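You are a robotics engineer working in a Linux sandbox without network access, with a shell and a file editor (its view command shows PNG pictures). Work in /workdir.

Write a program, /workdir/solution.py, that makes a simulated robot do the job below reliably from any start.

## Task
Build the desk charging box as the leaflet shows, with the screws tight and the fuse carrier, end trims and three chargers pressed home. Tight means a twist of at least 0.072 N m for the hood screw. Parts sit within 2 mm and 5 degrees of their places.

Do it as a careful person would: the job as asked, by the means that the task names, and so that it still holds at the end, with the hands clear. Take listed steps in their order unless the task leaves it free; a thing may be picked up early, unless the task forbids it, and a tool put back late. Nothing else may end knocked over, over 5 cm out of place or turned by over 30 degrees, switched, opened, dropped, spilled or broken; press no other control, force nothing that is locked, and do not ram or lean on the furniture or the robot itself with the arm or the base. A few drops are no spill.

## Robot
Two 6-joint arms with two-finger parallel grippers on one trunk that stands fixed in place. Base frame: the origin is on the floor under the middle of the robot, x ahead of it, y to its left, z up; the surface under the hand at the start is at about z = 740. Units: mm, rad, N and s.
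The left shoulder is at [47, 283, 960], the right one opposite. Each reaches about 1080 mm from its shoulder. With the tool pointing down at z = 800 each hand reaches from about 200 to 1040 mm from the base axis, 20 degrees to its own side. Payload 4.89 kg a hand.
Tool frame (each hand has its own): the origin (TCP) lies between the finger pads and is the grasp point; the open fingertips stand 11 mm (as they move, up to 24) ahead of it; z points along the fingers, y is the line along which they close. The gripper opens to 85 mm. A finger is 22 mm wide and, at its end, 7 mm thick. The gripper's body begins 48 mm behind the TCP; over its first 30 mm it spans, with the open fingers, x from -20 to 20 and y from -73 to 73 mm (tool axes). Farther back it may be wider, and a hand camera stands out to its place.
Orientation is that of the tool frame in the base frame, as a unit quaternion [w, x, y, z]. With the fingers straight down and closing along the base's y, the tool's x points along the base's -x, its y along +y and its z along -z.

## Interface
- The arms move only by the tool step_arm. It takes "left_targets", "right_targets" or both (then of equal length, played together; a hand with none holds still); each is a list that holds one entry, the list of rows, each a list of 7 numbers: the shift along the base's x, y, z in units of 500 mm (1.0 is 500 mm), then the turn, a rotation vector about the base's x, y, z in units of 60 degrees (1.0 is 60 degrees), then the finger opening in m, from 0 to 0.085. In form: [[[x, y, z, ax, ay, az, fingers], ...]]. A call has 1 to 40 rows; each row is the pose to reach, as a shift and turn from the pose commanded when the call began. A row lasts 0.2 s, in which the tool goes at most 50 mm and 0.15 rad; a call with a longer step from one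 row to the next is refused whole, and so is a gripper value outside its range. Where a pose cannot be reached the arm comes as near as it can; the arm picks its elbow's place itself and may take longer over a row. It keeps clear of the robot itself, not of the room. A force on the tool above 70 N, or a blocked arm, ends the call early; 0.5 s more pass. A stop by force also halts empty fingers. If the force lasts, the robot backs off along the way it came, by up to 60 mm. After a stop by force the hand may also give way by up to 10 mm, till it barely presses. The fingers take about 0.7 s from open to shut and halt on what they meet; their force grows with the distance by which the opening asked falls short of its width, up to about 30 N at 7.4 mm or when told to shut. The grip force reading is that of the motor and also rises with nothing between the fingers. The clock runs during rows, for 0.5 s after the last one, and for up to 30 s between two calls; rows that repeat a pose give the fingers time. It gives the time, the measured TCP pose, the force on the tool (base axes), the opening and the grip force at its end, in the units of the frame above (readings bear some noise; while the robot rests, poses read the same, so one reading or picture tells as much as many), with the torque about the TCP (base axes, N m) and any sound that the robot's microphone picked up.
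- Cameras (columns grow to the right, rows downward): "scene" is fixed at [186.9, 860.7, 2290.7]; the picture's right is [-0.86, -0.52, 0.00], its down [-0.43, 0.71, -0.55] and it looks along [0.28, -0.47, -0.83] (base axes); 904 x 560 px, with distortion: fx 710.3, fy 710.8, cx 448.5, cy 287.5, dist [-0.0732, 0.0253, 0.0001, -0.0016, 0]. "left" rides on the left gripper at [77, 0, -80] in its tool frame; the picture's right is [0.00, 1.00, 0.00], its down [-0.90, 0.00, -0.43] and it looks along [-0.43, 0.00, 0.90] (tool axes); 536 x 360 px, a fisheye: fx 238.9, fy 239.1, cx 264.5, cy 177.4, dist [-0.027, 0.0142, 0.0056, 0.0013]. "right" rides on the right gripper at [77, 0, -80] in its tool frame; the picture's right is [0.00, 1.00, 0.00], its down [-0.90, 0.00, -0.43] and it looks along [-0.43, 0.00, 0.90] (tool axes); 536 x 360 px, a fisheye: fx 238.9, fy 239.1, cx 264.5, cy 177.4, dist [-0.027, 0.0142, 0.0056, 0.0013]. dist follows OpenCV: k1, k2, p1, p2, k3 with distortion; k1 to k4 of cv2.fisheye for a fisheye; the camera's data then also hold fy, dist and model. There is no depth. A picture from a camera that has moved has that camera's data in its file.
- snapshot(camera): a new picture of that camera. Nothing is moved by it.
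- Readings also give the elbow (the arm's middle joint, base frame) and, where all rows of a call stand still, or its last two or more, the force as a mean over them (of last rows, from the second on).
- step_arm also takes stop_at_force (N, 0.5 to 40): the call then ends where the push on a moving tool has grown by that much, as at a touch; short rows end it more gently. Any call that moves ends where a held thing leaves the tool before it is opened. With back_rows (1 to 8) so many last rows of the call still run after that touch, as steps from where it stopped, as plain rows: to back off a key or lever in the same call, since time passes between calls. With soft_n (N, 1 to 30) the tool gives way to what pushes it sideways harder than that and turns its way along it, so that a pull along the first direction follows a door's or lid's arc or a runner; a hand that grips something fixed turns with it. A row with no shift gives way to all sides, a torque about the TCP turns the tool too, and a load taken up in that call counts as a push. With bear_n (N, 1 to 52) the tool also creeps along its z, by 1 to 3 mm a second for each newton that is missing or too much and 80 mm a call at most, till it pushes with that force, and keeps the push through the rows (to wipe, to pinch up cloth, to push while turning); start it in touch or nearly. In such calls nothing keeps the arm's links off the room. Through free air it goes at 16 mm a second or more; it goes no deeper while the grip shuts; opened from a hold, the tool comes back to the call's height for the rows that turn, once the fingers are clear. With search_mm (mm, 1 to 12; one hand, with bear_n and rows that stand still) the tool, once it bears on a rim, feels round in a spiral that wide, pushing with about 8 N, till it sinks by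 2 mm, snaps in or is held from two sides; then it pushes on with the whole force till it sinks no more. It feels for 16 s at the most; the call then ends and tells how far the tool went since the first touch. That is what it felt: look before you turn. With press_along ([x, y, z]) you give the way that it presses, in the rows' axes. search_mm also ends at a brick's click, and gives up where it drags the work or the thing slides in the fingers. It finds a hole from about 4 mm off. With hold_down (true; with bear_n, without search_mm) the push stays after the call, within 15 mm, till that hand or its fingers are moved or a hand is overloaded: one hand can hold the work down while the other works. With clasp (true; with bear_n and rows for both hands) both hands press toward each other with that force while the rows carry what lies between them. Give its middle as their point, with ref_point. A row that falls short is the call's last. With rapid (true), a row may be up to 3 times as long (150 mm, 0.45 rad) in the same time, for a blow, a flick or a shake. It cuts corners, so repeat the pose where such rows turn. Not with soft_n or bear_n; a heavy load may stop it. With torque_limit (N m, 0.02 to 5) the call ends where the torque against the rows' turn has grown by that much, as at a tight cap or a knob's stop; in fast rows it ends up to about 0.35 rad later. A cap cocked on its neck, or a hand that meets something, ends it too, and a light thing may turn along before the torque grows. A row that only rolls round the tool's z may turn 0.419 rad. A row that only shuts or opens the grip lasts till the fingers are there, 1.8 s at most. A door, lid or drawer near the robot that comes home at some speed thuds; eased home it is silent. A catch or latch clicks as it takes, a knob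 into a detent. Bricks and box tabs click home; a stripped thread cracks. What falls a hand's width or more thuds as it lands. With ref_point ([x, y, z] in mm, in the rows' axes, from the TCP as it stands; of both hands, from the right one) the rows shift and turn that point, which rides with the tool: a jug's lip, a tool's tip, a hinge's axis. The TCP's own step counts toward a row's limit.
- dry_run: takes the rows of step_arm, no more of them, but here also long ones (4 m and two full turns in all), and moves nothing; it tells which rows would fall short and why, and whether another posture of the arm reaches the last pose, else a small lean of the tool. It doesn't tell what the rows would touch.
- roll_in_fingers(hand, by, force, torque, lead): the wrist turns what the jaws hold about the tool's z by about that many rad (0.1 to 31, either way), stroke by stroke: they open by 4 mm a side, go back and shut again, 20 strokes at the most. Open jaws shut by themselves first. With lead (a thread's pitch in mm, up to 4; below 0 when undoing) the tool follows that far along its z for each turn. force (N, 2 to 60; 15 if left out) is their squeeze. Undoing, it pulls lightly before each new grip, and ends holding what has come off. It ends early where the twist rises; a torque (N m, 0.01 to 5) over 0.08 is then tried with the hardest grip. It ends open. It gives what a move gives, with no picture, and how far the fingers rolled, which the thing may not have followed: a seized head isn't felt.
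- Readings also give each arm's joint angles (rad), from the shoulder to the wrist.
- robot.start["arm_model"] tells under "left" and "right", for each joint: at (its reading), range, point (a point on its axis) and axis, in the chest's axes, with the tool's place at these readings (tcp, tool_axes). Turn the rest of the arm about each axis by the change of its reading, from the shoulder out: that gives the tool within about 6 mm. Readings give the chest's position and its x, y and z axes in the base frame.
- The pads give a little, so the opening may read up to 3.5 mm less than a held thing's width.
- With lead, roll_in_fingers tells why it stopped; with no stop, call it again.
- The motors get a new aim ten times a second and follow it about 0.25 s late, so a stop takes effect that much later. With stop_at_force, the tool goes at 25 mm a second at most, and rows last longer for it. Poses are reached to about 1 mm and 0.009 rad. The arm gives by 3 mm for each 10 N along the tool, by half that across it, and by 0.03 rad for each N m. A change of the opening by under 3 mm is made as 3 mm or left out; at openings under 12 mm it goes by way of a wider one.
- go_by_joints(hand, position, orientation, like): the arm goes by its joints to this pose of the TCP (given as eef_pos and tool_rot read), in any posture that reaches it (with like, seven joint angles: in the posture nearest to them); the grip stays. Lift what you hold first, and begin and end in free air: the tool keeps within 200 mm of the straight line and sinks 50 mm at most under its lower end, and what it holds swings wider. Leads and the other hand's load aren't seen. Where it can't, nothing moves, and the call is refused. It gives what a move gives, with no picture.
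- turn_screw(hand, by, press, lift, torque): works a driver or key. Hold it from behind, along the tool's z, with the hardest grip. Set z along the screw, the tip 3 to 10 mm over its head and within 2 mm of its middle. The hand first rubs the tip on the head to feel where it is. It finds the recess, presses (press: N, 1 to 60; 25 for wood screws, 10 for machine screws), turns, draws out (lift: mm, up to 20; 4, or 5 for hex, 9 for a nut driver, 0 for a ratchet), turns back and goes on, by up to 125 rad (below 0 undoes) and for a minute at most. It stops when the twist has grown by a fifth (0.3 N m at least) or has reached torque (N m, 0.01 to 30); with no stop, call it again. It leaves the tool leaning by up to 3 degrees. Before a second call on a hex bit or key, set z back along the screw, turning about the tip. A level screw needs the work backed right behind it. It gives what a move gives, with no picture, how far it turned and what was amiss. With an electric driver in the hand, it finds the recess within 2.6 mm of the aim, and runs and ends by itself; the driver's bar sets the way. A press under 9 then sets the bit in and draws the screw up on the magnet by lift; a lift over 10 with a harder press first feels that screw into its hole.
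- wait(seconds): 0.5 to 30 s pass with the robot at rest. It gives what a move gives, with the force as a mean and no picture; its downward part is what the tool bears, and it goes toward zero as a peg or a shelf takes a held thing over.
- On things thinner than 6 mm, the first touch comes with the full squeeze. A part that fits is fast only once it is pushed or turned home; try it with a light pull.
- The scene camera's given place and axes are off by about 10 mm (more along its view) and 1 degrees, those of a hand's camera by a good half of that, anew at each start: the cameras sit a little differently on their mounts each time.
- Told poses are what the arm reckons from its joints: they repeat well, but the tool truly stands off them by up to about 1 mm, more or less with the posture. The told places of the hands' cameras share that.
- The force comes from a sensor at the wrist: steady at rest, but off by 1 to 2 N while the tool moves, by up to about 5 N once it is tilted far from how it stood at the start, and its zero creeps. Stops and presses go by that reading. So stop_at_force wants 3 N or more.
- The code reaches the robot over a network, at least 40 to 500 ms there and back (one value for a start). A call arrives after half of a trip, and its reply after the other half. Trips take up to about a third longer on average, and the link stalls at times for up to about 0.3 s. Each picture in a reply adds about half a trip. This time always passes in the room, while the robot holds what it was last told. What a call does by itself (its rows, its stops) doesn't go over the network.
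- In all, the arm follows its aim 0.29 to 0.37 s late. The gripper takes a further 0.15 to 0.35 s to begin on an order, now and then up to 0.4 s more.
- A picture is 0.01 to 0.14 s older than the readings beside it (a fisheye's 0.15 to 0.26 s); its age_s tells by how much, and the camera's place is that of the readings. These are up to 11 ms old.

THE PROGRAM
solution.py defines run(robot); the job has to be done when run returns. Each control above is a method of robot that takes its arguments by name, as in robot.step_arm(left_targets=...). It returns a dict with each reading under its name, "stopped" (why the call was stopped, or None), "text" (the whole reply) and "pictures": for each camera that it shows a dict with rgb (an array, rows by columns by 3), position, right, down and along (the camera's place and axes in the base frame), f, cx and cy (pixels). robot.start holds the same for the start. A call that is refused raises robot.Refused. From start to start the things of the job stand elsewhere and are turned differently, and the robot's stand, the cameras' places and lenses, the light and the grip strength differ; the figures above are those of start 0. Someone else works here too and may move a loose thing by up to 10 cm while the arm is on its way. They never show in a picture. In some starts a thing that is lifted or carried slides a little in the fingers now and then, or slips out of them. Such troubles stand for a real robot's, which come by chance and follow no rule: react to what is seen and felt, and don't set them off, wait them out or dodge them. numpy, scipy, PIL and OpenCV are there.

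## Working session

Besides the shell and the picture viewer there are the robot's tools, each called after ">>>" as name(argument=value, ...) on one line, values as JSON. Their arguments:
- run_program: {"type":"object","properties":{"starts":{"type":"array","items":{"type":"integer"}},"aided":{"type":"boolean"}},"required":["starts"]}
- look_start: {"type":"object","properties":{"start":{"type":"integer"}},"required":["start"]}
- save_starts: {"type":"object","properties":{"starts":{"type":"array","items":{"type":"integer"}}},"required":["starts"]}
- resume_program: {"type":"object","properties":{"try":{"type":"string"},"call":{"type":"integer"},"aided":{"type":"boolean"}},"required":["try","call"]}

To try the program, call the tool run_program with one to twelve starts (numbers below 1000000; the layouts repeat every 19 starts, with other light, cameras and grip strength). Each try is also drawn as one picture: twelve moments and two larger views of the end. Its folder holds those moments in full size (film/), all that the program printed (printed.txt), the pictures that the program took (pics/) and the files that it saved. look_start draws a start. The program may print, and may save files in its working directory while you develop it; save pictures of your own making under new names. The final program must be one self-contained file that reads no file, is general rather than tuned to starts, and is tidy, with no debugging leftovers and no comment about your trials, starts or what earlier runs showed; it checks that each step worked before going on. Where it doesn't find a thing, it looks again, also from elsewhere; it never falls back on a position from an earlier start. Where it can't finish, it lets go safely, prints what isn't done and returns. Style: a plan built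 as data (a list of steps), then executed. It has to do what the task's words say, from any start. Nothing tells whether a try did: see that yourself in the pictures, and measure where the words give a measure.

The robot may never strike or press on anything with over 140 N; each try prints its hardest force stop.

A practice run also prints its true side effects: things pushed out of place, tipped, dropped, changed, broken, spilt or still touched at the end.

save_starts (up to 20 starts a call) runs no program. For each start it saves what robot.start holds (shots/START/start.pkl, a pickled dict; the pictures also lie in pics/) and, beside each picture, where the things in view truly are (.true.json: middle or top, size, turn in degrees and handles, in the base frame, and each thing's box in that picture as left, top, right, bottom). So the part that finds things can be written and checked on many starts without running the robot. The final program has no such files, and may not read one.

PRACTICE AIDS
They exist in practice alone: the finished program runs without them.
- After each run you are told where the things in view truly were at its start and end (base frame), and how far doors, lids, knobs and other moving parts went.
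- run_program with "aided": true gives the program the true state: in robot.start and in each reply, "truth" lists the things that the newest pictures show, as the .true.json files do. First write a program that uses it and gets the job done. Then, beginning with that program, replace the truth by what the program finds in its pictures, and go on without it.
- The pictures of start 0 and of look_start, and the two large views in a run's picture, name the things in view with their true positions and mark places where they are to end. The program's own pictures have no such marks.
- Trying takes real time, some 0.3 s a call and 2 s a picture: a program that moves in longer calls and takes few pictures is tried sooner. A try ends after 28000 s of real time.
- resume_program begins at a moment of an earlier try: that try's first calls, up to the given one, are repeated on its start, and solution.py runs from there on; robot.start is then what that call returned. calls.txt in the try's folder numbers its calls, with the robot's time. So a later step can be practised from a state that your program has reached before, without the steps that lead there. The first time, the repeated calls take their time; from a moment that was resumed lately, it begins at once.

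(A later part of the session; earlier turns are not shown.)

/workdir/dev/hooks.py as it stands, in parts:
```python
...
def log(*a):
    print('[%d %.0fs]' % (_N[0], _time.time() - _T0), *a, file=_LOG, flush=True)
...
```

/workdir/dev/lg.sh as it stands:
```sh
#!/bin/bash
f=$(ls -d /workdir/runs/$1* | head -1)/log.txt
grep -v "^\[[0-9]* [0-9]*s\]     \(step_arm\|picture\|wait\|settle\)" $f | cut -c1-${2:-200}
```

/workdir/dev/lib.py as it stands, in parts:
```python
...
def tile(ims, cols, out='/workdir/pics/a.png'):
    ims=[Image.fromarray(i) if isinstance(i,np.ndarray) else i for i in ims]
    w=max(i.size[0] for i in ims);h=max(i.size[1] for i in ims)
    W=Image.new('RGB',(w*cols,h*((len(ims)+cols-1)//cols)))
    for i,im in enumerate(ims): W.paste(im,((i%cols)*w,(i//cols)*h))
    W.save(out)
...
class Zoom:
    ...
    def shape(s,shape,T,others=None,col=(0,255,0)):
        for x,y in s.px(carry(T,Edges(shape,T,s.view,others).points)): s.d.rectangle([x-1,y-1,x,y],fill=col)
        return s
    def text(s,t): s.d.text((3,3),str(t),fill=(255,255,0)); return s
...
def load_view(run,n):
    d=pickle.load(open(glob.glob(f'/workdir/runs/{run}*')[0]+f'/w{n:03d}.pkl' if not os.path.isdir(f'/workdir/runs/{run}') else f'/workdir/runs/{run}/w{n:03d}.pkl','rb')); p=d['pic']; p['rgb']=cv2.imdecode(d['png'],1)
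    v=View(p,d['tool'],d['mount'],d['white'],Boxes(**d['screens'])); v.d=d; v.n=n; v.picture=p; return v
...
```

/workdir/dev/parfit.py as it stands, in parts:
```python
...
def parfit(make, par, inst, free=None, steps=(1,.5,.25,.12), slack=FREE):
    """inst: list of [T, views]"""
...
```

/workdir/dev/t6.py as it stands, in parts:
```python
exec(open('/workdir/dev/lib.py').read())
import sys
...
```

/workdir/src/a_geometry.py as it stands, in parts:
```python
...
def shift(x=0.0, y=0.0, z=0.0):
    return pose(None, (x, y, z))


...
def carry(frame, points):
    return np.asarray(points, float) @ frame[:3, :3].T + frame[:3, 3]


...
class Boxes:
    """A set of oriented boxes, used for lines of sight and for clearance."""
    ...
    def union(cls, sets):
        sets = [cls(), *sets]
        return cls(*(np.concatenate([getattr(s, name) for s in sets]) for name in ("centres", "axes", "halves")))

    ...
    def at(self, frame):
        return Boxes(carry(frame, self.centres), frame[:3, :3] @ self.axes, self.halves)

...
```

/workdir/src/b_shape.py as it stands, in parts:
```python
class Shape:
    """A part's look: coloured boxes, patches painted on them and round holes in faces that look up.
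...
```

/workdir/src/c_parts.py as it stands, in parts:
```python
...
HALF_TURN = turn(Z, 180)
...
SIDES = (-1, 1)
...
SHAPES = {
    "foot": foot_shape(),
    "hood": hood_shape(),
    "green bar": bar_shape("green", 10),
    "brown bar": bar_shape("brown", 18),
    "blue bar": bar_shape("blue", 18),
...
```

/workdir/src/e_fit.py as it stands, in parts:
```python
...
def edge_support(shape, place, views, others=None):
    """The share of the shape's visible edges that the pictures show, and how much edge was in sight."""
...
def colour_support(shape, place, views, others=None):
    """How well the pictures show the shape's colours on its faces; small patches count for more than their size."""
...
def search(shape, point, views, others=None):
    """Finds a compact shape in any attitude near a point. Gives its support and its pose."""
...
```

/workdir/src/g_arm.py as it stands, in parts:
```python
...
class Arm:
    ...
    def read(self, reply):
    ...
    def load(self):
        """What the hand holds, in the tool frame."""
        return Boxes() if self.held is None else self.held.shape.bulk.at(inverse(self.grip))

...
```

```bash
cd /workdir; dev/lg.sh 030_start0 120 | grep -v "blob\|small\|large\|VS\|snap" | sed -n '5,330p' | grep -v "firm\|  box\|  mate" | cut -d']' -f2- | paste -sd'|' | sed 's/| STEP/\nSTEP/g; s/  */ /g'
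```

```text
 STEP fit green bar (34, 0.0, 8.0) 0| examine green bar 0.68 [796.6 -15.1 762. ] y90.0 t0.0| take green bar right 5.0 [ 0. 0. 28.4] y180.0 t180.0 7.0| touch [-0. -0.6 0.2]| bear [ 0.1 -0.5 0.1] [-2. -0.2 8.1]| SEAT green bar 0.61 at seat 0.59 [ 0.17 0.55 -0.58] [ 0.3 0.1 -0.2]| DONE fit green bar d[-0.5 0.7 -0.3] yaw -0 tilt 0/0
STEP fit brown bar (34, -12.5, 8.0) 0| examine brown bar 0.70 [832.8 -15.6 763.5] y90.2 t3.8| take brown bar right 5.0 [ 0. 0. 36.4] y180.0 t180.0 7.0| touch [-0.3 0.3 5.2]| bear [0.1 0.3 5.2] [-1.4 1. 7.3]| jiggled [ 0. -0.2 5.2] [-0.5 -0.2 4.7]| jiggled [ 0. -1.8 3.5] [-1. -5.4 4.2]| second opinion 0.66 [ 1. -0.01 -0.57] [ 0.4 -1.3 -0.1]| touch [0.4 0. 4.4]| bear [0.7 0.3 4.3] [-2.1 -0.7 7.8]| jiggled [0.7 0. 4.3] [-1.6 -1. 5.6]| jiggled [ 0.4 -1.6 3. ] [-1.9 -3.7 3.9]| second opinion 0.66 [ 3.92 -0.03 0.54] [ 0.4 -1.8 -0.1]| touch [ 0.4 -0.4 1.3]| bear [ 0.3 -0.3 1.2] [0. 0.3 8.4]| SEAT brown bar 0.49 at seat 0.45 [ 1.01 1.38 -2.03] [ 0.2 -0.2 -0.1]| DONE fit brown bar d[ 0.3 0.8 -0.3] yaw -0 tilt 0/0
STEP fit blue bar (34, 12.5, 8.0) 0| examine blue bar 0.73 [869. -14.8 762. ] y89.8 t0.0| take blue bar right 5.0 [ 0. 0. 36.4] y180.0 t180.0 7.0| touch [-0.2 0. 0.6]| bear [0.1 0.2 0.5] [-1.8 -1.4 8.8]| SEAT blue bar 0.72 at seat 0.73 [-0.17 0.09 0.12] [-0.3 0. 0. ]| DONE fit blue bar d[-0.4 -0.2 -0.3] yaw -0 tilt 0/0
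STEP fit fuse block (-118.5, 0, 8.0) 0| take fuse block left 45.0 [ 0. 0. 30.] y-0.0 t180.0 7.0| in hand 0.73 [-0.23 0.03 -0. ] [-0. -0. 0.]| in hand 0.72 [-0.09 0.01 -0. ] [-0. -0. -0.]| in hand 0.69 [ 0.16 0. -0. ] [-0. 0. 0.]| touch [-0.3 -0.3 0.6]| bear [ 0.1 -0.5 0.3] [-1.4 1.2 9. ]| SEAT fuse block 0.81 at seat 0.75 [ 0.24 -0.08 0.69] [-0. -0.6 0.1]| DONE fit fuse block d[ 0.1 -0.2 -0.2] yaw -0 tilt 0/0
STEP fit fuse carrier (-118.5, 0, 21.7) 0| take fuse carrier left 26.0 [24. 0. 14.5] y180.0 t90.0 7.0| in hand 0.71 [-0. -0.05 -0.46] [-0. 0. -0.]| hand over to 12.0 [ 0. 0. 40.5] y-90.0 t180.0 at [600.2 3.6 921.8] y0.8 t55.4| in hand 0.70 [-0. -0.04 0.1 ] [-0. 0. -0.]| taker sees 0.67 [ 0.07 0.34 -0.57] [-0.1 0.2 0.6]| in hand 0.52 [ 0.02 -0.07 0. ] [-0. -0. 0.]| in hand 0.59 [ 0.01 -0.23 0. ] [-0. -0. 0.]| in hand 0.63 [ 0.01 -0.03 0. ] [-0. -0. 0.]| touch [0.1 0.3 7.6]| bear [0.6 0.6 5.5] [-1.9 -1.2 7.6]| bear 16 [ 0.4 0.7 -0.1] [-1.5 -1.4 16.1]| bear 24 [ 0.4 0.9 -0.3] [-3.1 -3. 23.8]| SEAT fuse carrier 0.50 at seat 0.38 [0.25 2.05 2.39] [-0. -0. 0.5]| DONE fit fuse carrier d[-0.2 -0.2 0.1] yaw 0 tilt 0/0
STEP press fuse carrier (-118.5, 0, 21.7) 0| press touch [ 0.5 0. -0. ]| pressed [ 0.8 0.3 -1.1] [-7.5 -4.2 38.3]| PRESSED fuse carrier True -0.3| DONE press fuse carrier d[-1.2 -0.2 0.1] yaw -0 tilt 0/0
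STEP fit switch (-70, 0, 8.0) 0| take switch left 44.8 [ 0. 0. 52.] y-90.0 t180.0 7.0| in hand 0.68 [-0. 0. -0.] [ 0. 0.1 -0. ]| in hand 0.70 [ 0. -0.1 -0. ] [-0. 0. -0.]| in hand 0.66 [-0.01 0.02 -0. ] [-0. 0. -0.]| touch [0.3 0. 0.3]| bear [ 0.2 -0.1 0.2] [-2.8 0.8 8.8]| SEAT switch 0.68 at seat 0.63 [-0.34 0.77 0.23] [ 0.8 0.6 -0.1]| DONE fit switch d[ 0.1 -0.4 0.4] yaw -0 tilt 0/0
STEP fit socket (-18, 0, 8.0) 0| take socket left 44.8 [ 0. 0. 34.] y-0.0 t180.0 7.0| in hand 0.76 [0.1 0. 0. ] [-0. 0. -0.]| in hand 0.64 [-0.02 0.03 0. ] [-0. 0. 0.]| in hand 0.67 [-0.04 0.02 0. ] [-0. 0. 0.]| touch [ 0.5 -0.1 0.3]| bear [ 0.7 -0.3 0.2] [-1.4 0.2 6.6]| SEAT socket 0.74 at seat 0.66 [ 0.19 -0.09 0.57] [-0.6 -0.3 0.3]| DONE fit socket d[0.3 0.1 0.5] yaw -0 tilt 0/0
STEP fit socket (34, 0, 8.0) 0| take socket left 44.8 [ 0. 0. 34.] y-0.0 t180.0 7.0| in hand 0.71 [0.23 0. 0. ] [-0.1 0. -0.1]| in hand 0.59 [-0.11 0.01 0. ] [-0.1 0. -0. ]| in hand 0.63 [ 0.02 -0.01 0. ] [-0.1 0. -0. ]| touch [-0.2 0.4 -0.1]| bear [-0. 0.3 -0.2] [-1.2 0.8 6.6]| SEAT socket 0.74 at seat 0.66 [ 0.05 -0.59 0.02] [-0.5 -0.5 0.5]| DONE fit socket d[0.6 0. 0.6] yaw -0 tilt 0/0
STEP fit socket (86, 0, 8.0) 0| take socket left 44.8 [-35.4 0. 19. ] y0.0 t90.0 7.0| in hand 0.38 [ 0. -0. -0.63] [ 0. -0. -0.]| hand over to 44.8 [ 0. 0. 34.] y-0.0 t180.0 at [602.9 9.6 918.6] y-169.2 t56.3| in hand 0.52 [2.6 0.06 2.63] [ 0.1 -2. 0.1]| taker sees 0.75 [-2. -0.69 -1.35] [-1.1 1.8 0.4]| in hand 0.69 [ 0.12 0.04 -0. ] [0.1 0. 0.1]| in hand 0.66 [0.12 0.01 0. ] [0. 0. 0.]| in hand 0.72 [-0. 0.02 0. ] [0.1 0. 0. ]| touch [ 0.1 -0.7 0.9]| bear [ 0.3 -0.6 0.6] [-2. -0.8 8.7]| SEAT socket 0.80 at seat 0.69 [-0.06 0.49 -0.33] [ 0.1 -0.4 0. ]| DONE fit socket d[0.1 0.2 0.5] yaw -0 tilt 0/0
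STEP fit usb (138, 0, 8.0) 0| take usb left 44.8 [ 0. 0. 34.] y180.0 t180.0 7.0| in hand 0.72 [ 0.1 -0.02 -0. ] [ 0. -0. -0.]| in hand 0.76 [ 0.1 -0. -0. ] [-0. -0. 0.]| in hand 0.75 [-0.1 -0.03 -0. ] [-0. -0. 0.]| touch [ 0. -0.1 0.1]| bear [ 0. -0.2 -0. ] [-1.5 1.1 7.6]| SEAT usb 0.80 at seat 0.66 [ 0.38 -0.27 0.66] [-0.6 -0. 0.5]| DONE fit usb d[-0.1 0.4 0.7] yaw -0 tilt 0/0
STEP fit hood (9.3, 0, 8.0) 0| examine hood 0.69 [933.7 -14.3 752. ] y-89.9 t0.0| take hood right 58.0 [16.7 0. 48.5] y-0.0 t150.0 7.0| in hand 0.63 [ 0.44 0.01 -0.26] [0. 0. 0.]| in hand 0.65 [ 0.09 -0.03 -0.05] [-0.1 0. 0. ]| in hand 0.66 [-0.03 0. 0.02] [-0. -0. 0.]| touch [-0.1 0.5 0. ]| bear [-0.1 0.5 -0.2] [-3.7 -0.3 5.2]| SEAT hood 0.82 at seat 0.64 [-0.87 0.36 -0.72] [0.2 0.1 0.4]| DONE fit hood d[-0.3 -1.1 0. ] yaw -0 tilt 0/0
STEP start screw screw (-160, -15, 35.0) 0| take screw right 8.8 [ 0. 3.5 36.3] y-90.0 t180.0 7.0| in hand 0.85 [-0.28 0.69 0.12] [0. 0. 0.]| in hand 0.93 [ 0.17 0.14 -0.15] [ 0. -0. -0.]| hole [ 0.2 0.4 -0. ]| probe [ 0.4 0.1 -0.2]| in hand 0.92 [-0.03 -0.18 -0.18] [ 0. -0. 0.]| hole [ 0.2 -0.2 -0. ]| touch [-0.4 -0.7 -7.2]| HEAD 0.95 [ 0.18 0.4 -0. ] [-0. 0. 0.]| DONE start screw screw d[-0.7 0. 0.1] yaw 127 tilt 0/0
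STEP start screw screw (-160, 15, 35.0) 0| take screw right 8.8 [ 0. 3.5 36.3] y-90.0 t180.0 7.0| in hand 0.87 [-0.11 0.39 0.12] [0. 0. 0.]| in hand 0.94 [ 0.01 -0.45 0. ] [-0. -0. -0.]| hole [-0.3 0.8 0. ]| probe [-0.1 0.1 -0.2]| in hand 0.94 [ 0.03 -0.18 0.01] [ 0. -0. 0.]| hole [-0.4 0.4 0. ]| touch [ 0.7 0.4 -3.1]| stirred [ 1. -0.9 -7.2] [-1.1 -2.3 3.6]| HEAD 0.96 [-0.08 0.83 -0. ] [0. 0. 0.]| DONE start screw screw d[-0.9 0.4 0.2] yaw -64 tilt 0/0
STEP start screw screw (178, -15, 35.0) 0| take screw right 8.8 [-0. -3.5 36.3] y-90.0 t180.0 7.0| in hand 0.92 [-0.08 0.34 -0.14] [ 0. 0. -0.]| in hand 0.92 [-0.04 0.28 -0.01] [0. 0. 0.]| hole [ 0.2 0.2 -0. ]| probe [ 0.6 -0. -0.4]| in hand 0.93 [ 0.05 -0.5 -0.05] [ 0. 0. -0.]| hole [ 0.4 0.6 -0. ]| touch [ 0.1 0.1 -3.2]| stirred [-0.2 -1. -7.2] [-1.8 -1.9 3.2]| HEAD 0.94 [ 0.3 1.3 -0. ] [ 0. 0. -0.]| DONE start screw screw d[-0.7 0.9 0.2] yaw 87 tilt 0/0
STEP start screw screw (178, 15, 35.0) 0| take screw right 8.8 [-21.7 -0. 18.6] y0.0 t102.0 7.0| in hand 0.87 [-0.11 0.1 0.33] [-0. 0. -0.]| set aside screw [ 561.1 -301. 743.6] y180.0 t78.0| examine screw 0.97 [ 561.1 -300.3 742. ] y-179.6 t78.0| take screw right 4.1 [-24.7 -0. 0. ] y0.0 t102.0 7.0| in hand 0.95 [-0.02 0.08 0.16] [-0. -0. 0.]| hand over to 8.8 [ 0. 3.5 36.3] y-90.0 t180.0 at [593.7 -0.5 923.7] y159.7 t38.1| in hand 0.95 [ 0.01 0.02 -0.07] [-0. -0. 0.]| taker sees 0.97 [-0.03 -0.4 -0.31] [ 0.7 -0.6 -0.1]| in hand 0.91 [ 0.07 -0.25 -0.2 ] [ 0. -0. -0.]| in hand 0.93 [-0.01 0.2 0.04] [-0. 0. 0.]| hole [0. 0.4 0. ]| probe [ 0. -0. -0.3]| in hand 0.93 [ 0. -0.23 0.05] [-0. 0. 0.]| hole [-0.2 -0.2 0. ]| touch [-0.2 -0.6 -7. ]| HEAD 0.96 [ 0.33 -0.61 -0. ] [ 0. -0. 0.]| DONE start screw screw d[1.6 0.1 0.1] yaw 7 tilt 0/0
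STEP tighten screw (-160, -15, 35.0) 0| examine driver 0.75 [ 934.6 -307.8 740.4] y1.4 t0.0| take driver right 42.0 [ -2.6 0. 207.9] y180.0 t160.0 7.0| in hand 0.67 [0.24 0.24 0.26] [ 0.1 -0.1 -0.7]| in hand 0.77 [-0.13 -0.08 -0.06] [-0. 0.1 0.1]| HEAD 0.86 [ 1.36 -0.49 -0. ] [-0. -0. -0.]| in hand 0.78 [ 0.42 -0.33 0.01] [-0.1 -0.1 -0.3]| touch [ 0.2 -0.1 6.6]| drive [0.2 0.3 3.9] [ 0.5 -0.3 9.3] 0.05| drive [0.4 0.6 0.6] [0.7 0.2 9.5] 0.32999999999999996| drive [-0.1 0.8 0.5] [-0.3 0.3 10.9] 0.26| eased [-0.4 0.2 10.7] 0.24000000000000002| untwist [-0.8 -0.2 9.8] 0.02| out [0.4 0.1 2.2] 0.06| DONE tighten screw d[-0.3 0.9 0.7] yaw -119 tilt 0/0
STEP tighten screw (-160, 15, 35.0) 0| in hand 0.77 [-0.14 -0.48 0.1 ] [-0.1 0.1 0.7]| HEAD 0.85 [ 1.21 -0.6 -0. ] [-0. -0. -0.]| in hand 0.77 [0.17 0.08 0.01] [ 0. -0.1 0.2]| touch [ 0.6 -0. 6.4]| drive [0. 0.4 3.9] [ 0.3 -0.7 9.2] 0.030000000000000002| drive [-0.1 0.8 0.5] [ 0.7 1.1 10.1] 0.66| drive [-0.2 0.7 0.5] [ 0.3 -0.8 11.2] 0.32| eased [ 0.4 -0.8 9.8] 0.29| untwist [ 0.8 -0.7 10.1] 0.039999999999999994| out [2. 0.9 2. ] 0.039999999999999994| DONE tighten screw d[1.1 0.5 0.7] yaw 54 tilt 0/0
STEP tighten screw (178, -15, 35.0) 0| in hand 0.72 [-0.06 -0.64 0.01] [-0.2 0.1 0.1]| HEAD 0.85 [ 0.68 -0.89 -0. ] [-0. -0. -0.]| in hand 0.73 [-0.17 0.07 -0.01] [0. 0. 0.2]| touch [-0.2 0.7 6.3]| drive [0. 0.3 3.1] [-0.4 -0.2 9. ] 0.049999999999999996| drive [0.2 0.7 0.6] [0.5 0.2 9.4] 0.6| drive [-0.1 0.7 0.6] [-0.5 -0.8 10.1] 0.36| eased [-0.7 -1.1 10.1] 0.32| untwist [ 0.4 -1.1 9.8] 0.07| untwist [-0.4 -0.8 9.9] 0.08| untwist [-0.4 -0.5 9.9] 0.060000000000000005| untwist [-1. -0.3 10.2] 0.019999999999999997| out [ 0.7 -0.5 -0.4] 0.07| DONE tighten screw d[0.4 0.1 0.7] yaw -164 tilt 0/0
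STEP tighten screw (178, 15, 35.0) 0| in hand 0.71 [-0.48 -0.03 0.18] [ 0. 0.1 -0.2]| HEAD 0.86 [ 0.6 -1.11 -0. ] [-0. 0. -0.]| in hand 0.72 [-0.51 -0.03 -0.14] [-0. 0.2 -0. ]| touch [0.7 0.1 6.4]| drive [0.2 0.1 4.2] [-0.5 -0.8 9.1] 0.05| drive [0.1 0.3 0.5] [ 0.5 -0.1 7.4] 0.31000000000000005| drive [0.3 0.2 0.5] [-0.3 -0.7 11.3] 0.31000000000000005| eased [ 0. -0.8 9.4] 0.27| untwist [0. 0.1 9.4] 0.09| untwist [0.4 0.1 9.1] 0.06| untwist [-0.2 0.2 9.8] 0.010000000000000002| out [ 1.4 -0.2 -2.9] 0.04000000000000001| DONE tighten screw d[0.6 0.2 0.6] yaw 115 tilt 0/0
STEP stow driver None 0
```

```bash
cd /workdir; dev/lg.sh 030_start1 130 | grep -A22 "STEP fit brown bar" | head -40; dev/lg.sh 030_start2 130 | grep -A70 "STEP fit fuse carrier" | head -75
```

```text
[141 357s] STEP fit brown bar (34, -12.5, 8.0) 0
[145 362s] examine brown bar 0.60 [734.1 -14.8 762. ] y90.1 t0.0
[145 362s] take brown bar left 5.0 [ 0.   0.  36.4] y-0.0 t180.0 7.0
[147 365s]   confirm 0.59 [-0.15  1.05 -0.  ] [-0.   0.  -0.2]
[154 373s]   box 0.55 [ 0.32 -0.1  -0.01] [-0. -0. -0.]
[157 376s]   box 0.55 [-0.08 -0.22 -0.01] [-0.  0. -0.]
[158 378s]   touch [ 0.2 -0.4  0.1]
[159 380s]   bear [ 0.3 -0.5 -0. ] [-2.3  0.8  7. ]
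[165 387s]   box 0.55 [-0.25  0.58  0.04] [-0.  -0.   0.1]
[165 387s] SEAT brown bar 0.49 at seat 0.45 [-0.34  2.59  2.38] [-0.4 -1.9 -1.1]
[165 387s] TROUBLE fit brown bar the brown bar does not sit in its seat
[165 387s] STEP fit brown bar (34, -12.5, 8.0) 1
[170 393s] examine brown bar 0.75 [595.4 -48.  739.6] y-92.4 t0.0
[170 394s] TROUBLE fit brown bar the fingers do not get at the brown bar
[170 394s] STEP fit brown bar (34, -12.5, 8.0) 2
[171 397s] TROUBLE fit brown bar the fingers do not get at the brown bar
[171 397s] STEP fit brown bar (34, -12.5, 8.0) 3
[172 400s] TROUBLE fit brown bar the fingers do not get at the brown bar
[172 400s] STEP fit brown bar (34, -12.5, 8.0) 4
[173 403s] TROUBLE fit brown bar the fingers do not get at the brown bar
[173 403s] STEP fit brown bar (34, -12.5, 8.0) 5
[174 406s] TROUBLE fit brown bar the fingers do not get at the brown bar
[174 406s] STEP fit brown bar (34, -12.5, 8.0) 6
[175 409s] TROUBLE fit brown bar the fingers do not get at the brown bar
[177 412s] END 29
[177 412s] snap 177 {}
[228 482s] STEP fit fuse carrier (-118.5, 0, 21.7) 0
[228 484s] take fuse carrier left 26.0 [-21.    0.   14.5] y-180.0 t90.0 4.5
[230 487s]   confirm 0.68 [-0.03  0.14 -0.42] [ 0. -0. -0.]
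[235 491s]   firm 0.72 free 0.77 [ 0.99  0.03 -0.5 ] [ 0.  -2.4 -0. ]
[235 491s]   in hand 0.72 [ 0.    0.   -0.64] [ 0. -0. -0.]
[235 491s] hand over to 12.0 [ 0.   0.  40.5] y90.0 t180.0 at [550.9   5.6 922.5] y174.3 t59.1
[237 494s]   firm 0.72 free 0.76 [ 1.39  0.03 -1.08] [-0.  -1.5  0. ]
[237 494s]   in hand 0.72 [ 0.   -0.   -0.03] [-0. -0.  0.]
[241 500s]   taker sees 0.60 [-1.69 -2.96 -5.11] [-0.  -0.6  0.3]
[245 504s] TROUBLE fit fuse carrier the fingers met something on their way to the fuse carrier
[245 504s] STEP fit fuse carrier (-118.5, 0, 21.7) 1
[246 506s] set aside fuse carrier [513.7 378.5 746. ] y0.0 t90.0
[257 522s] examine fuse carrier 0.73 [513.7 378.9 747.2] y-178.0 t99.0
[257 523s] take fuse carrier left 26.0 [26.   0.  14.5] y180.0 t90.0 7.0
[260 527s]   confirm 0.78 [-0.11 -0.18 -0.77] [-0. -0. -0.]
[265 531s]   firm 0.69 free 0.72 [-0.71 -0.06 -0.54] [-0.   0.6 -0. ]
[265 531s]   in hand 0.69 [-0.   -0.02 -0.11] [-0.  0. -0.]
[265 531s] hand over to 12.0 [ 0.   0.  40.5] y90.0 t180.0 at [551.1   3.6 921.8] y0.8 t55.4
[267 534s]   firm 0.67 free 0.74 [-1.68 -0.04 -0.03] [-0.   8.6 -0. ]
[267 534s]   in hand 0.67 [-0.   -0.03  0.15] [-0.  0. -0.]
[272 542s]   taker sees 0.45 [ 1.54 -1.66 -2.79] [-0.1  0.4  0. ]
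[278 549s]   firm 0.53 free 0.59 [-0.04  1.09  2.17] [1.2 0.  0.1]
[278 549s]   in hand 0.53 [-0.01 -0.44  0.  ] [-0.  0.  0.]
[281 555s]   firm 0.60 free 0.65 [-0.03  0.94  1.57] [1.6 0.  0. ]
[281 555s]   in hand 0.60 [-0.01  0.49 -0.  ] [0. 0. 0.]
[281 556s]   box 0.63 [-0.19  0.62 -0.08] [-0.  -0.   0.1]
[281 556s]   mate [-0.27  0.15 -0.  ] [-0. -0. -0.]
[286 561s]   firm 0.56 free 0.63 [-0.02  1.04  1.8 ] [ 1.4 -0.   0. ]
[286 561s]   in hand 0.56 [-0.    0.03  0.  ] [ 0. -0.  0.]
[286 562s]   box 0.62 [ 0.29 -0.1  -0.05] [-0. -0. -0.]
[286 562s]   mate [-0.39  0.45 -0.01] [-0.  -0.  -0.1]
[287 564s]   touch [0.3 0.3 7.7]
[288 566s]   bear [0.3 0.4 3.3] [ 0.  -1.   6.2]
[289 568s]   bear 16 [ 0.5  0.3 -2.3] [-0.6 -0.6 15.7]
[290 570s]   bear 24 [ 1.2  0.6 -2.9] [-2.5 -1.6 24.6]
[297 578s]   box 0.54 [-0.02  0.02 -0.15] [-0. -0. -0.]
[297 579s] SEAT fuse carrier 0.52 at seat 0.43 [ 2.91 -0.42  0.33] [ 0.  -8.4  0.1]
[297 579s] TROUBLE fit fuse carrier the fuse carrier does not sit in its seat
[297 579s] STEP fit fuse carrier (-118.5, 0, 21.7) 2
[303 585s] examine fuse carrier 0.61 [614.4 -27.4 762.5] y-70.8 t90.0
[303 590s] TROUBLE fit fuse carrier the fingers do not get at the fuse carrier
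[303 590s] STEP fit fuse carrier (-118.5, 0, 21.7) 3
[305 599s] TROUBLE fit fuse carrier the fingers do not get at the fuse carrier
[305 599s] STEP fit fuse carrier (-118.5, 0, 21.7) 4
[306 607s] TROUBLE fit fuse carrier the fingers do not get at the fuse carrier
[306 607s] STEP fit fuse carrier (-118.5, 0, 21.7) 5
[307 615s] TROUBLE fit fuse carrier the fingers do not get at the fuse carrier
[307 615s] STEP fit fuse carrier (-118.5, 0, 21.7) 6
[308 622s] TROUBLE fit fuse carrier the fingers do not get at the fuse carrier
[309 625s] END 26
[309 625s] snap 309 {}
```

```bash
cd /workdir; grep -n "confirm" runs/030_start0/log.txt | cut -c1-100 | head -4; grep -B12 "taker sees" runs/030_start2/log.txt | grep "picture\|taker"; grep -B6 "SEAT fuse carrier" runs/030_start2/log.txt | grep "picture"; grep -A2 "STEP stow" runs/030_start0/log.txt | head -3 | cut -c1-200; grep "click" runs/030_start0/log.txt | cut -c1-250 | head -12
```

```text
193:[121 343s]   confirm 0.71 [-0.39 -0.37  0.01] [0.3 0.  0.1]
240:[149 372s]   confirm 0.66 [-2.58 -0.91 -0.02] [ 0.4 -0.1 -0. ]
348:[213 460s]   confirm 0.62 [ 0.27 -0.27 -0.04] [0.  0.  0.2]
385:[235 488s]   confirm 0.72 [-0.23  0.27 -0.22] [-0. -0. -0.]
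[235 491s]     picture 77 left
[237 494s]     picture 78 left
[239 497s]     picture 79 right
[241 500s]     picture 80 right
[241 500s]   taker sees 0.60 [-1.69 -2.96 -5.11] [-0.  -0.6  0.3]
[267 534s]     picture 85 left
[270 540s]     picture 86 right
[272 542s]     picture 87 right
[272 542s]   taker sees 0.45 [ 1.54 -1.66 -2.79] [-0.1  0.4  0. ]
[294 574s]     picture 91 right
[297 578s]     picture 92 right
[686 1165s] STEP stow driver None 0
[687 1167s]     step_arm 10  r [400.5, -319.9, 1090.2] F[0.6, -0.5, -3.4] M[0.07, 0.05, 0.05] w42.0 g29.7 t 1411.2  
[687 1167s] TROUBLE stow driver there is no place to look from
[633 1067s]     step_arm 10 {'bear_n': 14, 'press_along': [0, 0, -1]} r [665.6, 165.0, 989.8] F[-0.3, 0.3, 10.9] M[-0.02, -0.22, 0.28] w42.0 g29.6 t 1317.7  heard: click
[648 1094s]     step_arm 10 {'bear_n': 14, 'press_along': [0, 0, -1]} r [694.8, 162.6, 989.7] F[0.3, -0.8, 11.2] M[-0.06, -0.26, 0.34] w42.0 g29.1 t 1343.5  heard: click
[662 1123s]     step_arm 10 {'bear_n': 14, 'press_along': [0, 0, -1]} r [641.5, -171.7, 989.8] F[-0.5, -0.8, 10.1] M[0.07, -0.09, 0.37] w42.0 g29.8 t 1370.6  heard: click
[680 1155s]     step_arm 10 {'bear_n': 14, 'press_along': [0, 0, -1]} r [671.7, -174.0, 989.6] F[-0.3, -0.7, 11.3] M[0.04, -0.03, 0.34] w42.0 g29.6 t 1400.0  heard: click
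```

```bash
cd /workdir; cat > dev/t7.py <<'E'
exec(open('/workdir/dev/lib.py').read())
ims=[]; s=SHAPES['fuse carrier']
for n in (78,79,80,85,86,87,91,92):
    v=load_view('030_start2',n)
    T=v.d['held'][0][1] if v.d['held'] else [p for k,p in v.d['things'] if k=='fuse carrier'][0]
    O=Boxes.union([SHAPES[k].boxes.at(p) for k,p in v.d['things'] if k!='fuse carrier'])
    ims.append(Zoom(v,carry(T,s.middle),30,size=380,gamma=.7).shape(s,T,O).text('%d e%.2f c%.2f'%(n,edge_support(s,T,[v],O)[0],colour_support(s,T,[v],O))).im)
tile(ims,4)
E
python3 dev/t7.py
```

```text
(no output)
```

View /workdir/pics/a.png

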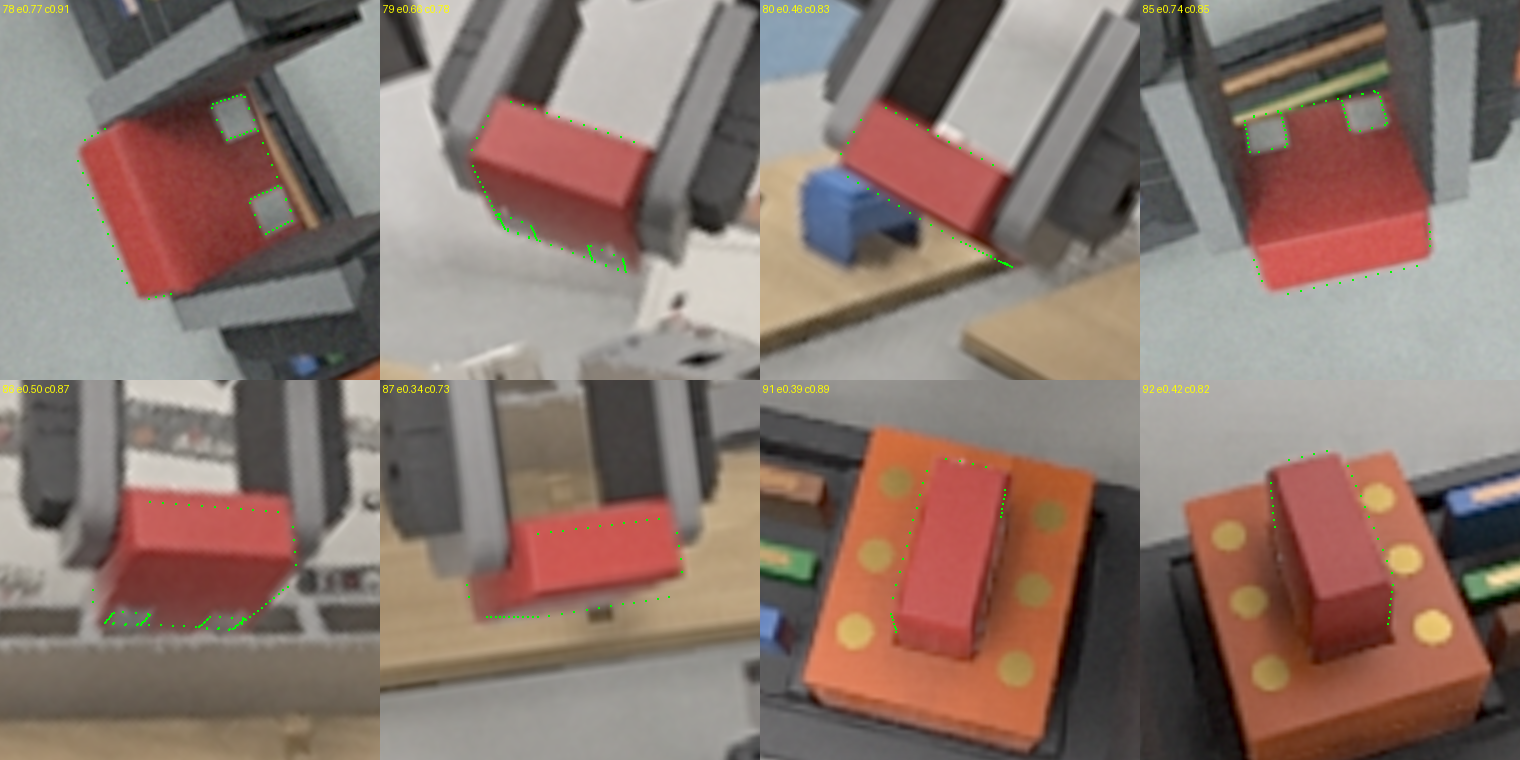

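```bash
cd /workdir; cat dev/parfit.py; grep "^\[27[5-8] \|^\[26[34] " runs/030_start2/log.txt | cut -c1-150; python3 - <<'E'
import pickle
for t in pickle.load(open('/workdir/shots/all2.pkl','rb')):
    if t['name'] in('fuse carrier','end trim','fuse block','cube charger'): print({k:t[k] for k in t if k not in('box','id')})
E
```

```text
from lib import *
def parfit(make, par, inst, free=None, steps=(1,.5,.25,.12), slack=FREE):
    """inst: list of [T, views]"""
    par=dict(par)
    def score(p):
        s=make(**p); tot=0;n=0
        for T,vs in inst:
            a,b=edge_support(s,T,vs); tot+=a*b; n+=b
        return tot/n
    for st in steps:
        s=make(**par)
        for it in inst: it[0]=refine(s,it[0],it[1],slack=slack,reaches=(4,2,1.5) if st>=1 else (2,1.5))
        best=score(par)
        for k in (free or par):
            for sg in (1,-1):
                ok=False
                for _ in range(4):
                    q=dict(par); q[k]+=sg*st; sc=score(q)
                    if sc>best+1e-4: best=sc; par=q; ok=True
                    else: break
                if ok: break
    s=make(**par)
    for it in inst: it[0]=refine(s,it[0],it[1],slack=slack,reaches=(2,1.5))
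    print({k:round(v,2) for k,v in par.items()},round(best,3))
    for T,vs in inst: print('  ',desc(T))
    return s
def best_of(s,Ts,vs,**k):
    R=[refine(s,T,vs,reaches=(10,6,4,2),**k) for T in Ts]; sc=[edge_support(s,T,vs)[0] for T in R]; return R[int(np.argmax(sc))]
[263 529s]     step_arm 3  l [496.1, 378.9, 770.7] F[1.8, -0.2, -0.7] M[0.05, 0.23, 0.03] w25.9 g37.0 t 668.8  
[264 530s]     step_arm 4  l [496.1, 378.8, 805.3] F[1.5, -0.7, -1.7] M[0.12, 0.19, 0.02] w25.9 g36.7 t 670.6  
[275 546s]     step_arm 3  r [522.4, -6.5, 944.6] F[0.2, -3.9, 0.4] M[0.22, 0.25, 0.56] w13.7 g37.3 t 692.6  
[276 547s]     step_arm 3  l [554.9, -0.1, 951.3] F[0.6, -0.2, 1.9] M[-0.04, -0.09, -0.01] w34.0 g0.0 t 694.4  
[277 548s]     step_arm 5  l [595.2, 0.8, 1008.7] F[0.6, -0.5, 2.6] M[-0.01, -0.14, -0.03] w34.0 g0.1 t 696.4  
[278 549s]     picture 88 right
[278 549s]   firm 0.53 free 0.59 [-0.04  1.09  2.17] [1.2 0.  0.1]
[278 549s]   in hand 0.53 [-0.01 -0.44  0.  ] [-0.  0.  0.]
{'name': 'fuse block', 'centre': [823.0, 474.0, 765.0], 'size': [38.0, 45.0, 26.0], 'yaw': -43.0, 'tilt': 0, 'foot_top_z': [752.0, 778.0]}
{'name': 'fuse carrier', 'centre': [689.0, 302.0, 758.0], 'size': [12.0, 26.0, 29.0], 'yaw': 82.0, 'tilt': 90, 'foot_top_z': [752.0, 764.0]}
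{'name': 'end trim', 'centre': [701.0, -227.0, 758.0], 'size': [22.0, 56.0, 12.0], 'yaw': -132.0, 'tilt': 0, 'foot_top_z': [752.0, 764.0]}
{'name': 'end trim', 'centre': [697.0, -345.0, 758.0], 'size': [22.0, 56.0, 12.0], 'yaw': 0.0, 'tilt': 0, 'foot_top_z': [752.0, 764.0]}
{'name': 'cube charger', 'centre': [777.0, -242.0, 778.0], 'size': [43.0, 44.0, 48.0], 'yaw': -90.0, 'tilt': 0, 'foot_top_z': [754.0, 802.0]}
{'name': 'cube charger', 'centre': [777.0, -310.0, 778.0], 'size': [43.0, 44.0, 48.0], 'yaw': -90.0, 'tilt': 0, 'foot_top_z': [754.0, 802.0]}
{'name': 'cube charger', 'centre': [777.0, -378.0, 778.0], 'size': [43.0, 44.0, 48.0], 'yaw': -90.0, 'tilt': 0, 'foot_top_z': [754.0, 802.0]}
```

```bash
cd /workdir; grep "^\[28[01] " runs/030_start2/log.txt | grep step_arm | cut -c1-150; cat > dev/t7.py <<'E'
import sys; sys.path.insert(0,'/workdir/dev')
from parfit import *
import re
def pics_before(run,pat,k):
    L=open(f'/workdir/runs/{run}/log.txt').read().split('\n'); out=[]
    for i,l in enumerate(L):
        if re.search(pat,l): out.append([int(x.split()[3]) for x in L[:i] if '  picture' in x][-k:])
    return out
inst=[]
for run in ('030_start0','030_start1','030_start2','030_start3'):
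    for ids in pics_before(run,'small fuse carrier|examine fuse carrier',2)[:2]:
        V=[load_view(run,n) for n in ids]; nx=load_view(run,ids[-1]+1)
        T=[p for k,p in nx.d['things'] if k=='fuse carrier']
        if T and T[0][2,3]<761.5 and run!='030_start1': inst.append([T[0],V])
for n in (78,85):
    v=load_view('030_start2',n); inst.append([v.d['held'][0][1],[v]])
v=load_view('030_start2',85); inst.append([v.d['held'][0][1]@shift(1.5,0,0),[load_view('030_start2',n) for n in (86,87)]])
def make(a,b,h,c,y0,y1,z0,z1):
    return Shape([(-a,a,-b,b,0,h,'red')]+[(a*s,c*s,y0*t,y1*t,z0,z1,'steel') for s in SIDES for t in SIDES],twins=[HALF_TURN],spacing=1)
s=parfit(make,dict(a=5,b=13,h=29,c=6,y0=5,y1=11,z0=1.5,z1=9),inst)
ims=[Zoom(v,carry(T,s.middle),26,size=300,gamma=.7).shape(s,T).text('e%.2f c%.2f'%(edge_support(s,T,[v])[0],colour_support(s,T,[v]))).im for T,V in inst for v in V]
tile(ims,5)
E
python3 dev/t7.py
```

```text
[280 554s]     step_arm 18  r [601.3, -46.1, 836.8] F[0.9, -0.5, 0.4] M[0.08, 0.13, 0.01] w12.1 g37.3 t 706.0  
{'a': 5, 'b': 13, 'h': 29, 'c': 5.38, 'y0': 4.87, 'y1': 11.13, 'z0': 2.5, 'z1': 9.75} 0.81
   p [805.6 217.5 749.2] yaw -88.2 tilt 56.4
   p [689.9 316.5 759.6] yaw 89.4 tilt 93.0
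   p [514.  378.9 747.6] yaw -158.9 tilt 93.1
   p [613.8 211.8 759.5] yaw 4.0 tilt 114.6
   p [552.3   5.5 923.6] yaw 170.7 tilt 62.1
   p [551.3   3.3 921.4] yaw 2.2 tilt 51.5
   p [549.3   7.  920.3] yaw 11.0 tilt 46.3
```

View /workdir/pics/a.png

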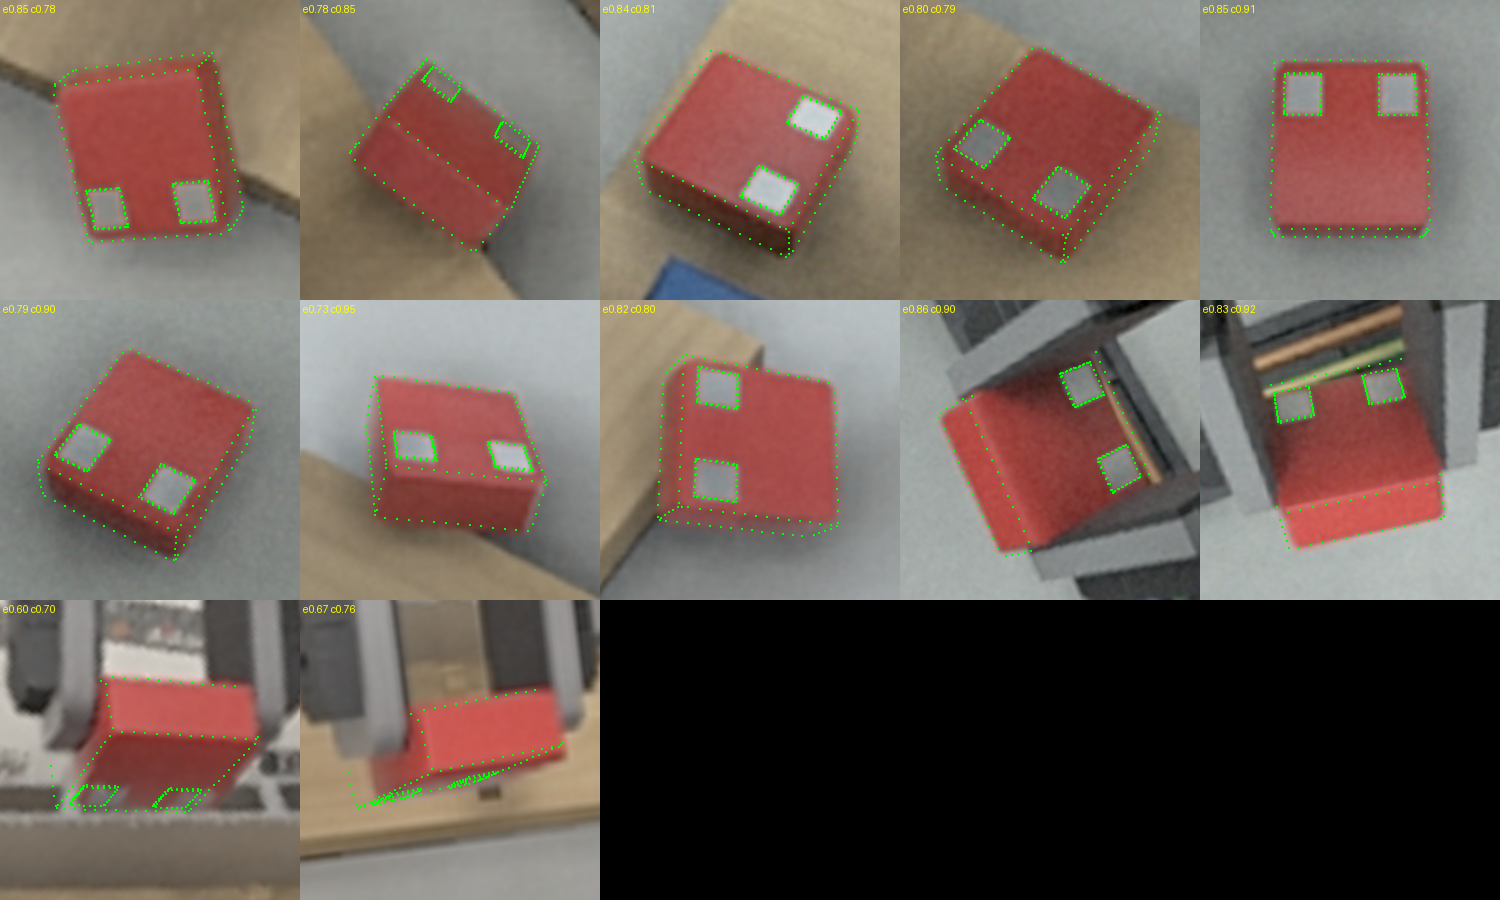

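```bash
cd /workdir; python3 - <<'E'
s=open('/workdir/dev/t7.py').read()
s=s[:s.index('def make(')]+'''
def make(a,b,h,n,y0,y1,z0,z1):
    return Shape([(-a,a,-b,b,n,h,'red'),(n-a,a-n,n-b,b-n,0,n,'red')],[(a*s,(a-.3)*s,y0*t,y1*t,z0,z1,'steel') for s in SIDES for t in SIDES],twins=[HALF_TURN],spacing=1)
for a in (5.5,6):
  s=parfit(make,dict(a=a,b=13,h=29,n=1.5,y0=5,y1=11,z0=2.5,z1=9.7),inst,free=['b','h','n','y0','y1','z0','z1'],steps=(.5,.25,.12))
ims=[Zoom(v,carry(T,s.middle),26,size=300,gamma=.7).shape(s,T).text('e%.2f c%.2f'%(edge_support(s,T,[v])[0],colour_support(s,T,[v]))).im for T,V in inst for v in V]
tile(ims,5)
'''
open('/workdir/dev/t7.py','w').write(s)
E
python3 dev/t7.py
```

```text
{'a': 5.5, 'b': 13, 'h': 28.12, 'n': 1.38, 'y0': 4.87, 'y1': 11.13, 'z0': 2.5, 'z1': 9.82} 0.75
   p [805.8 217.4 749.2] yaw -89.7 tilt 58.1
   p [689.9 316.4 759.1] yaw 82.3 tilt 92.0
   p [514.1 378.9 747.4] yaw -163.5 tilt 93.7
   p [613.9 211.8 759.1] yaw 2.9 tilt 113.4
   p [551.4   5.1 924.5] yaw 173.2 tilt 59.2
   p [551.2   3.3 920.3] yaw 4.4 tilt 53.4
   p [553.6   2.5 923.1] yaw -0.9 tilt 54.1
{'a': 6, 'b': 13, 'h': 28.38, 'n': 1.38, 'y0': 4.87, 'y1': 11.13, 'z0': 2.5, 'z1': 10.07} 0.785
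   p [805.8 217.7 748.7] yaw -89.1 tilt 58.0
   p [689.9 316.4 758.5] yaw 82.1 tilt 91.7
   p [513.9 378.8 746.6] yaw -169.4 tilt 92.0
   p [614.2 211.8 758.6] yaw 2.5 tilt 113.5
   p [551.6   5.6 921.7] yaw 175.2 tilt 59.2
   p [550.9   3.6 919.1] yaw 1.9 tilt 50.9
   p [554.9   1.8 923.3] yaw -0.2 tilt 56.6
```

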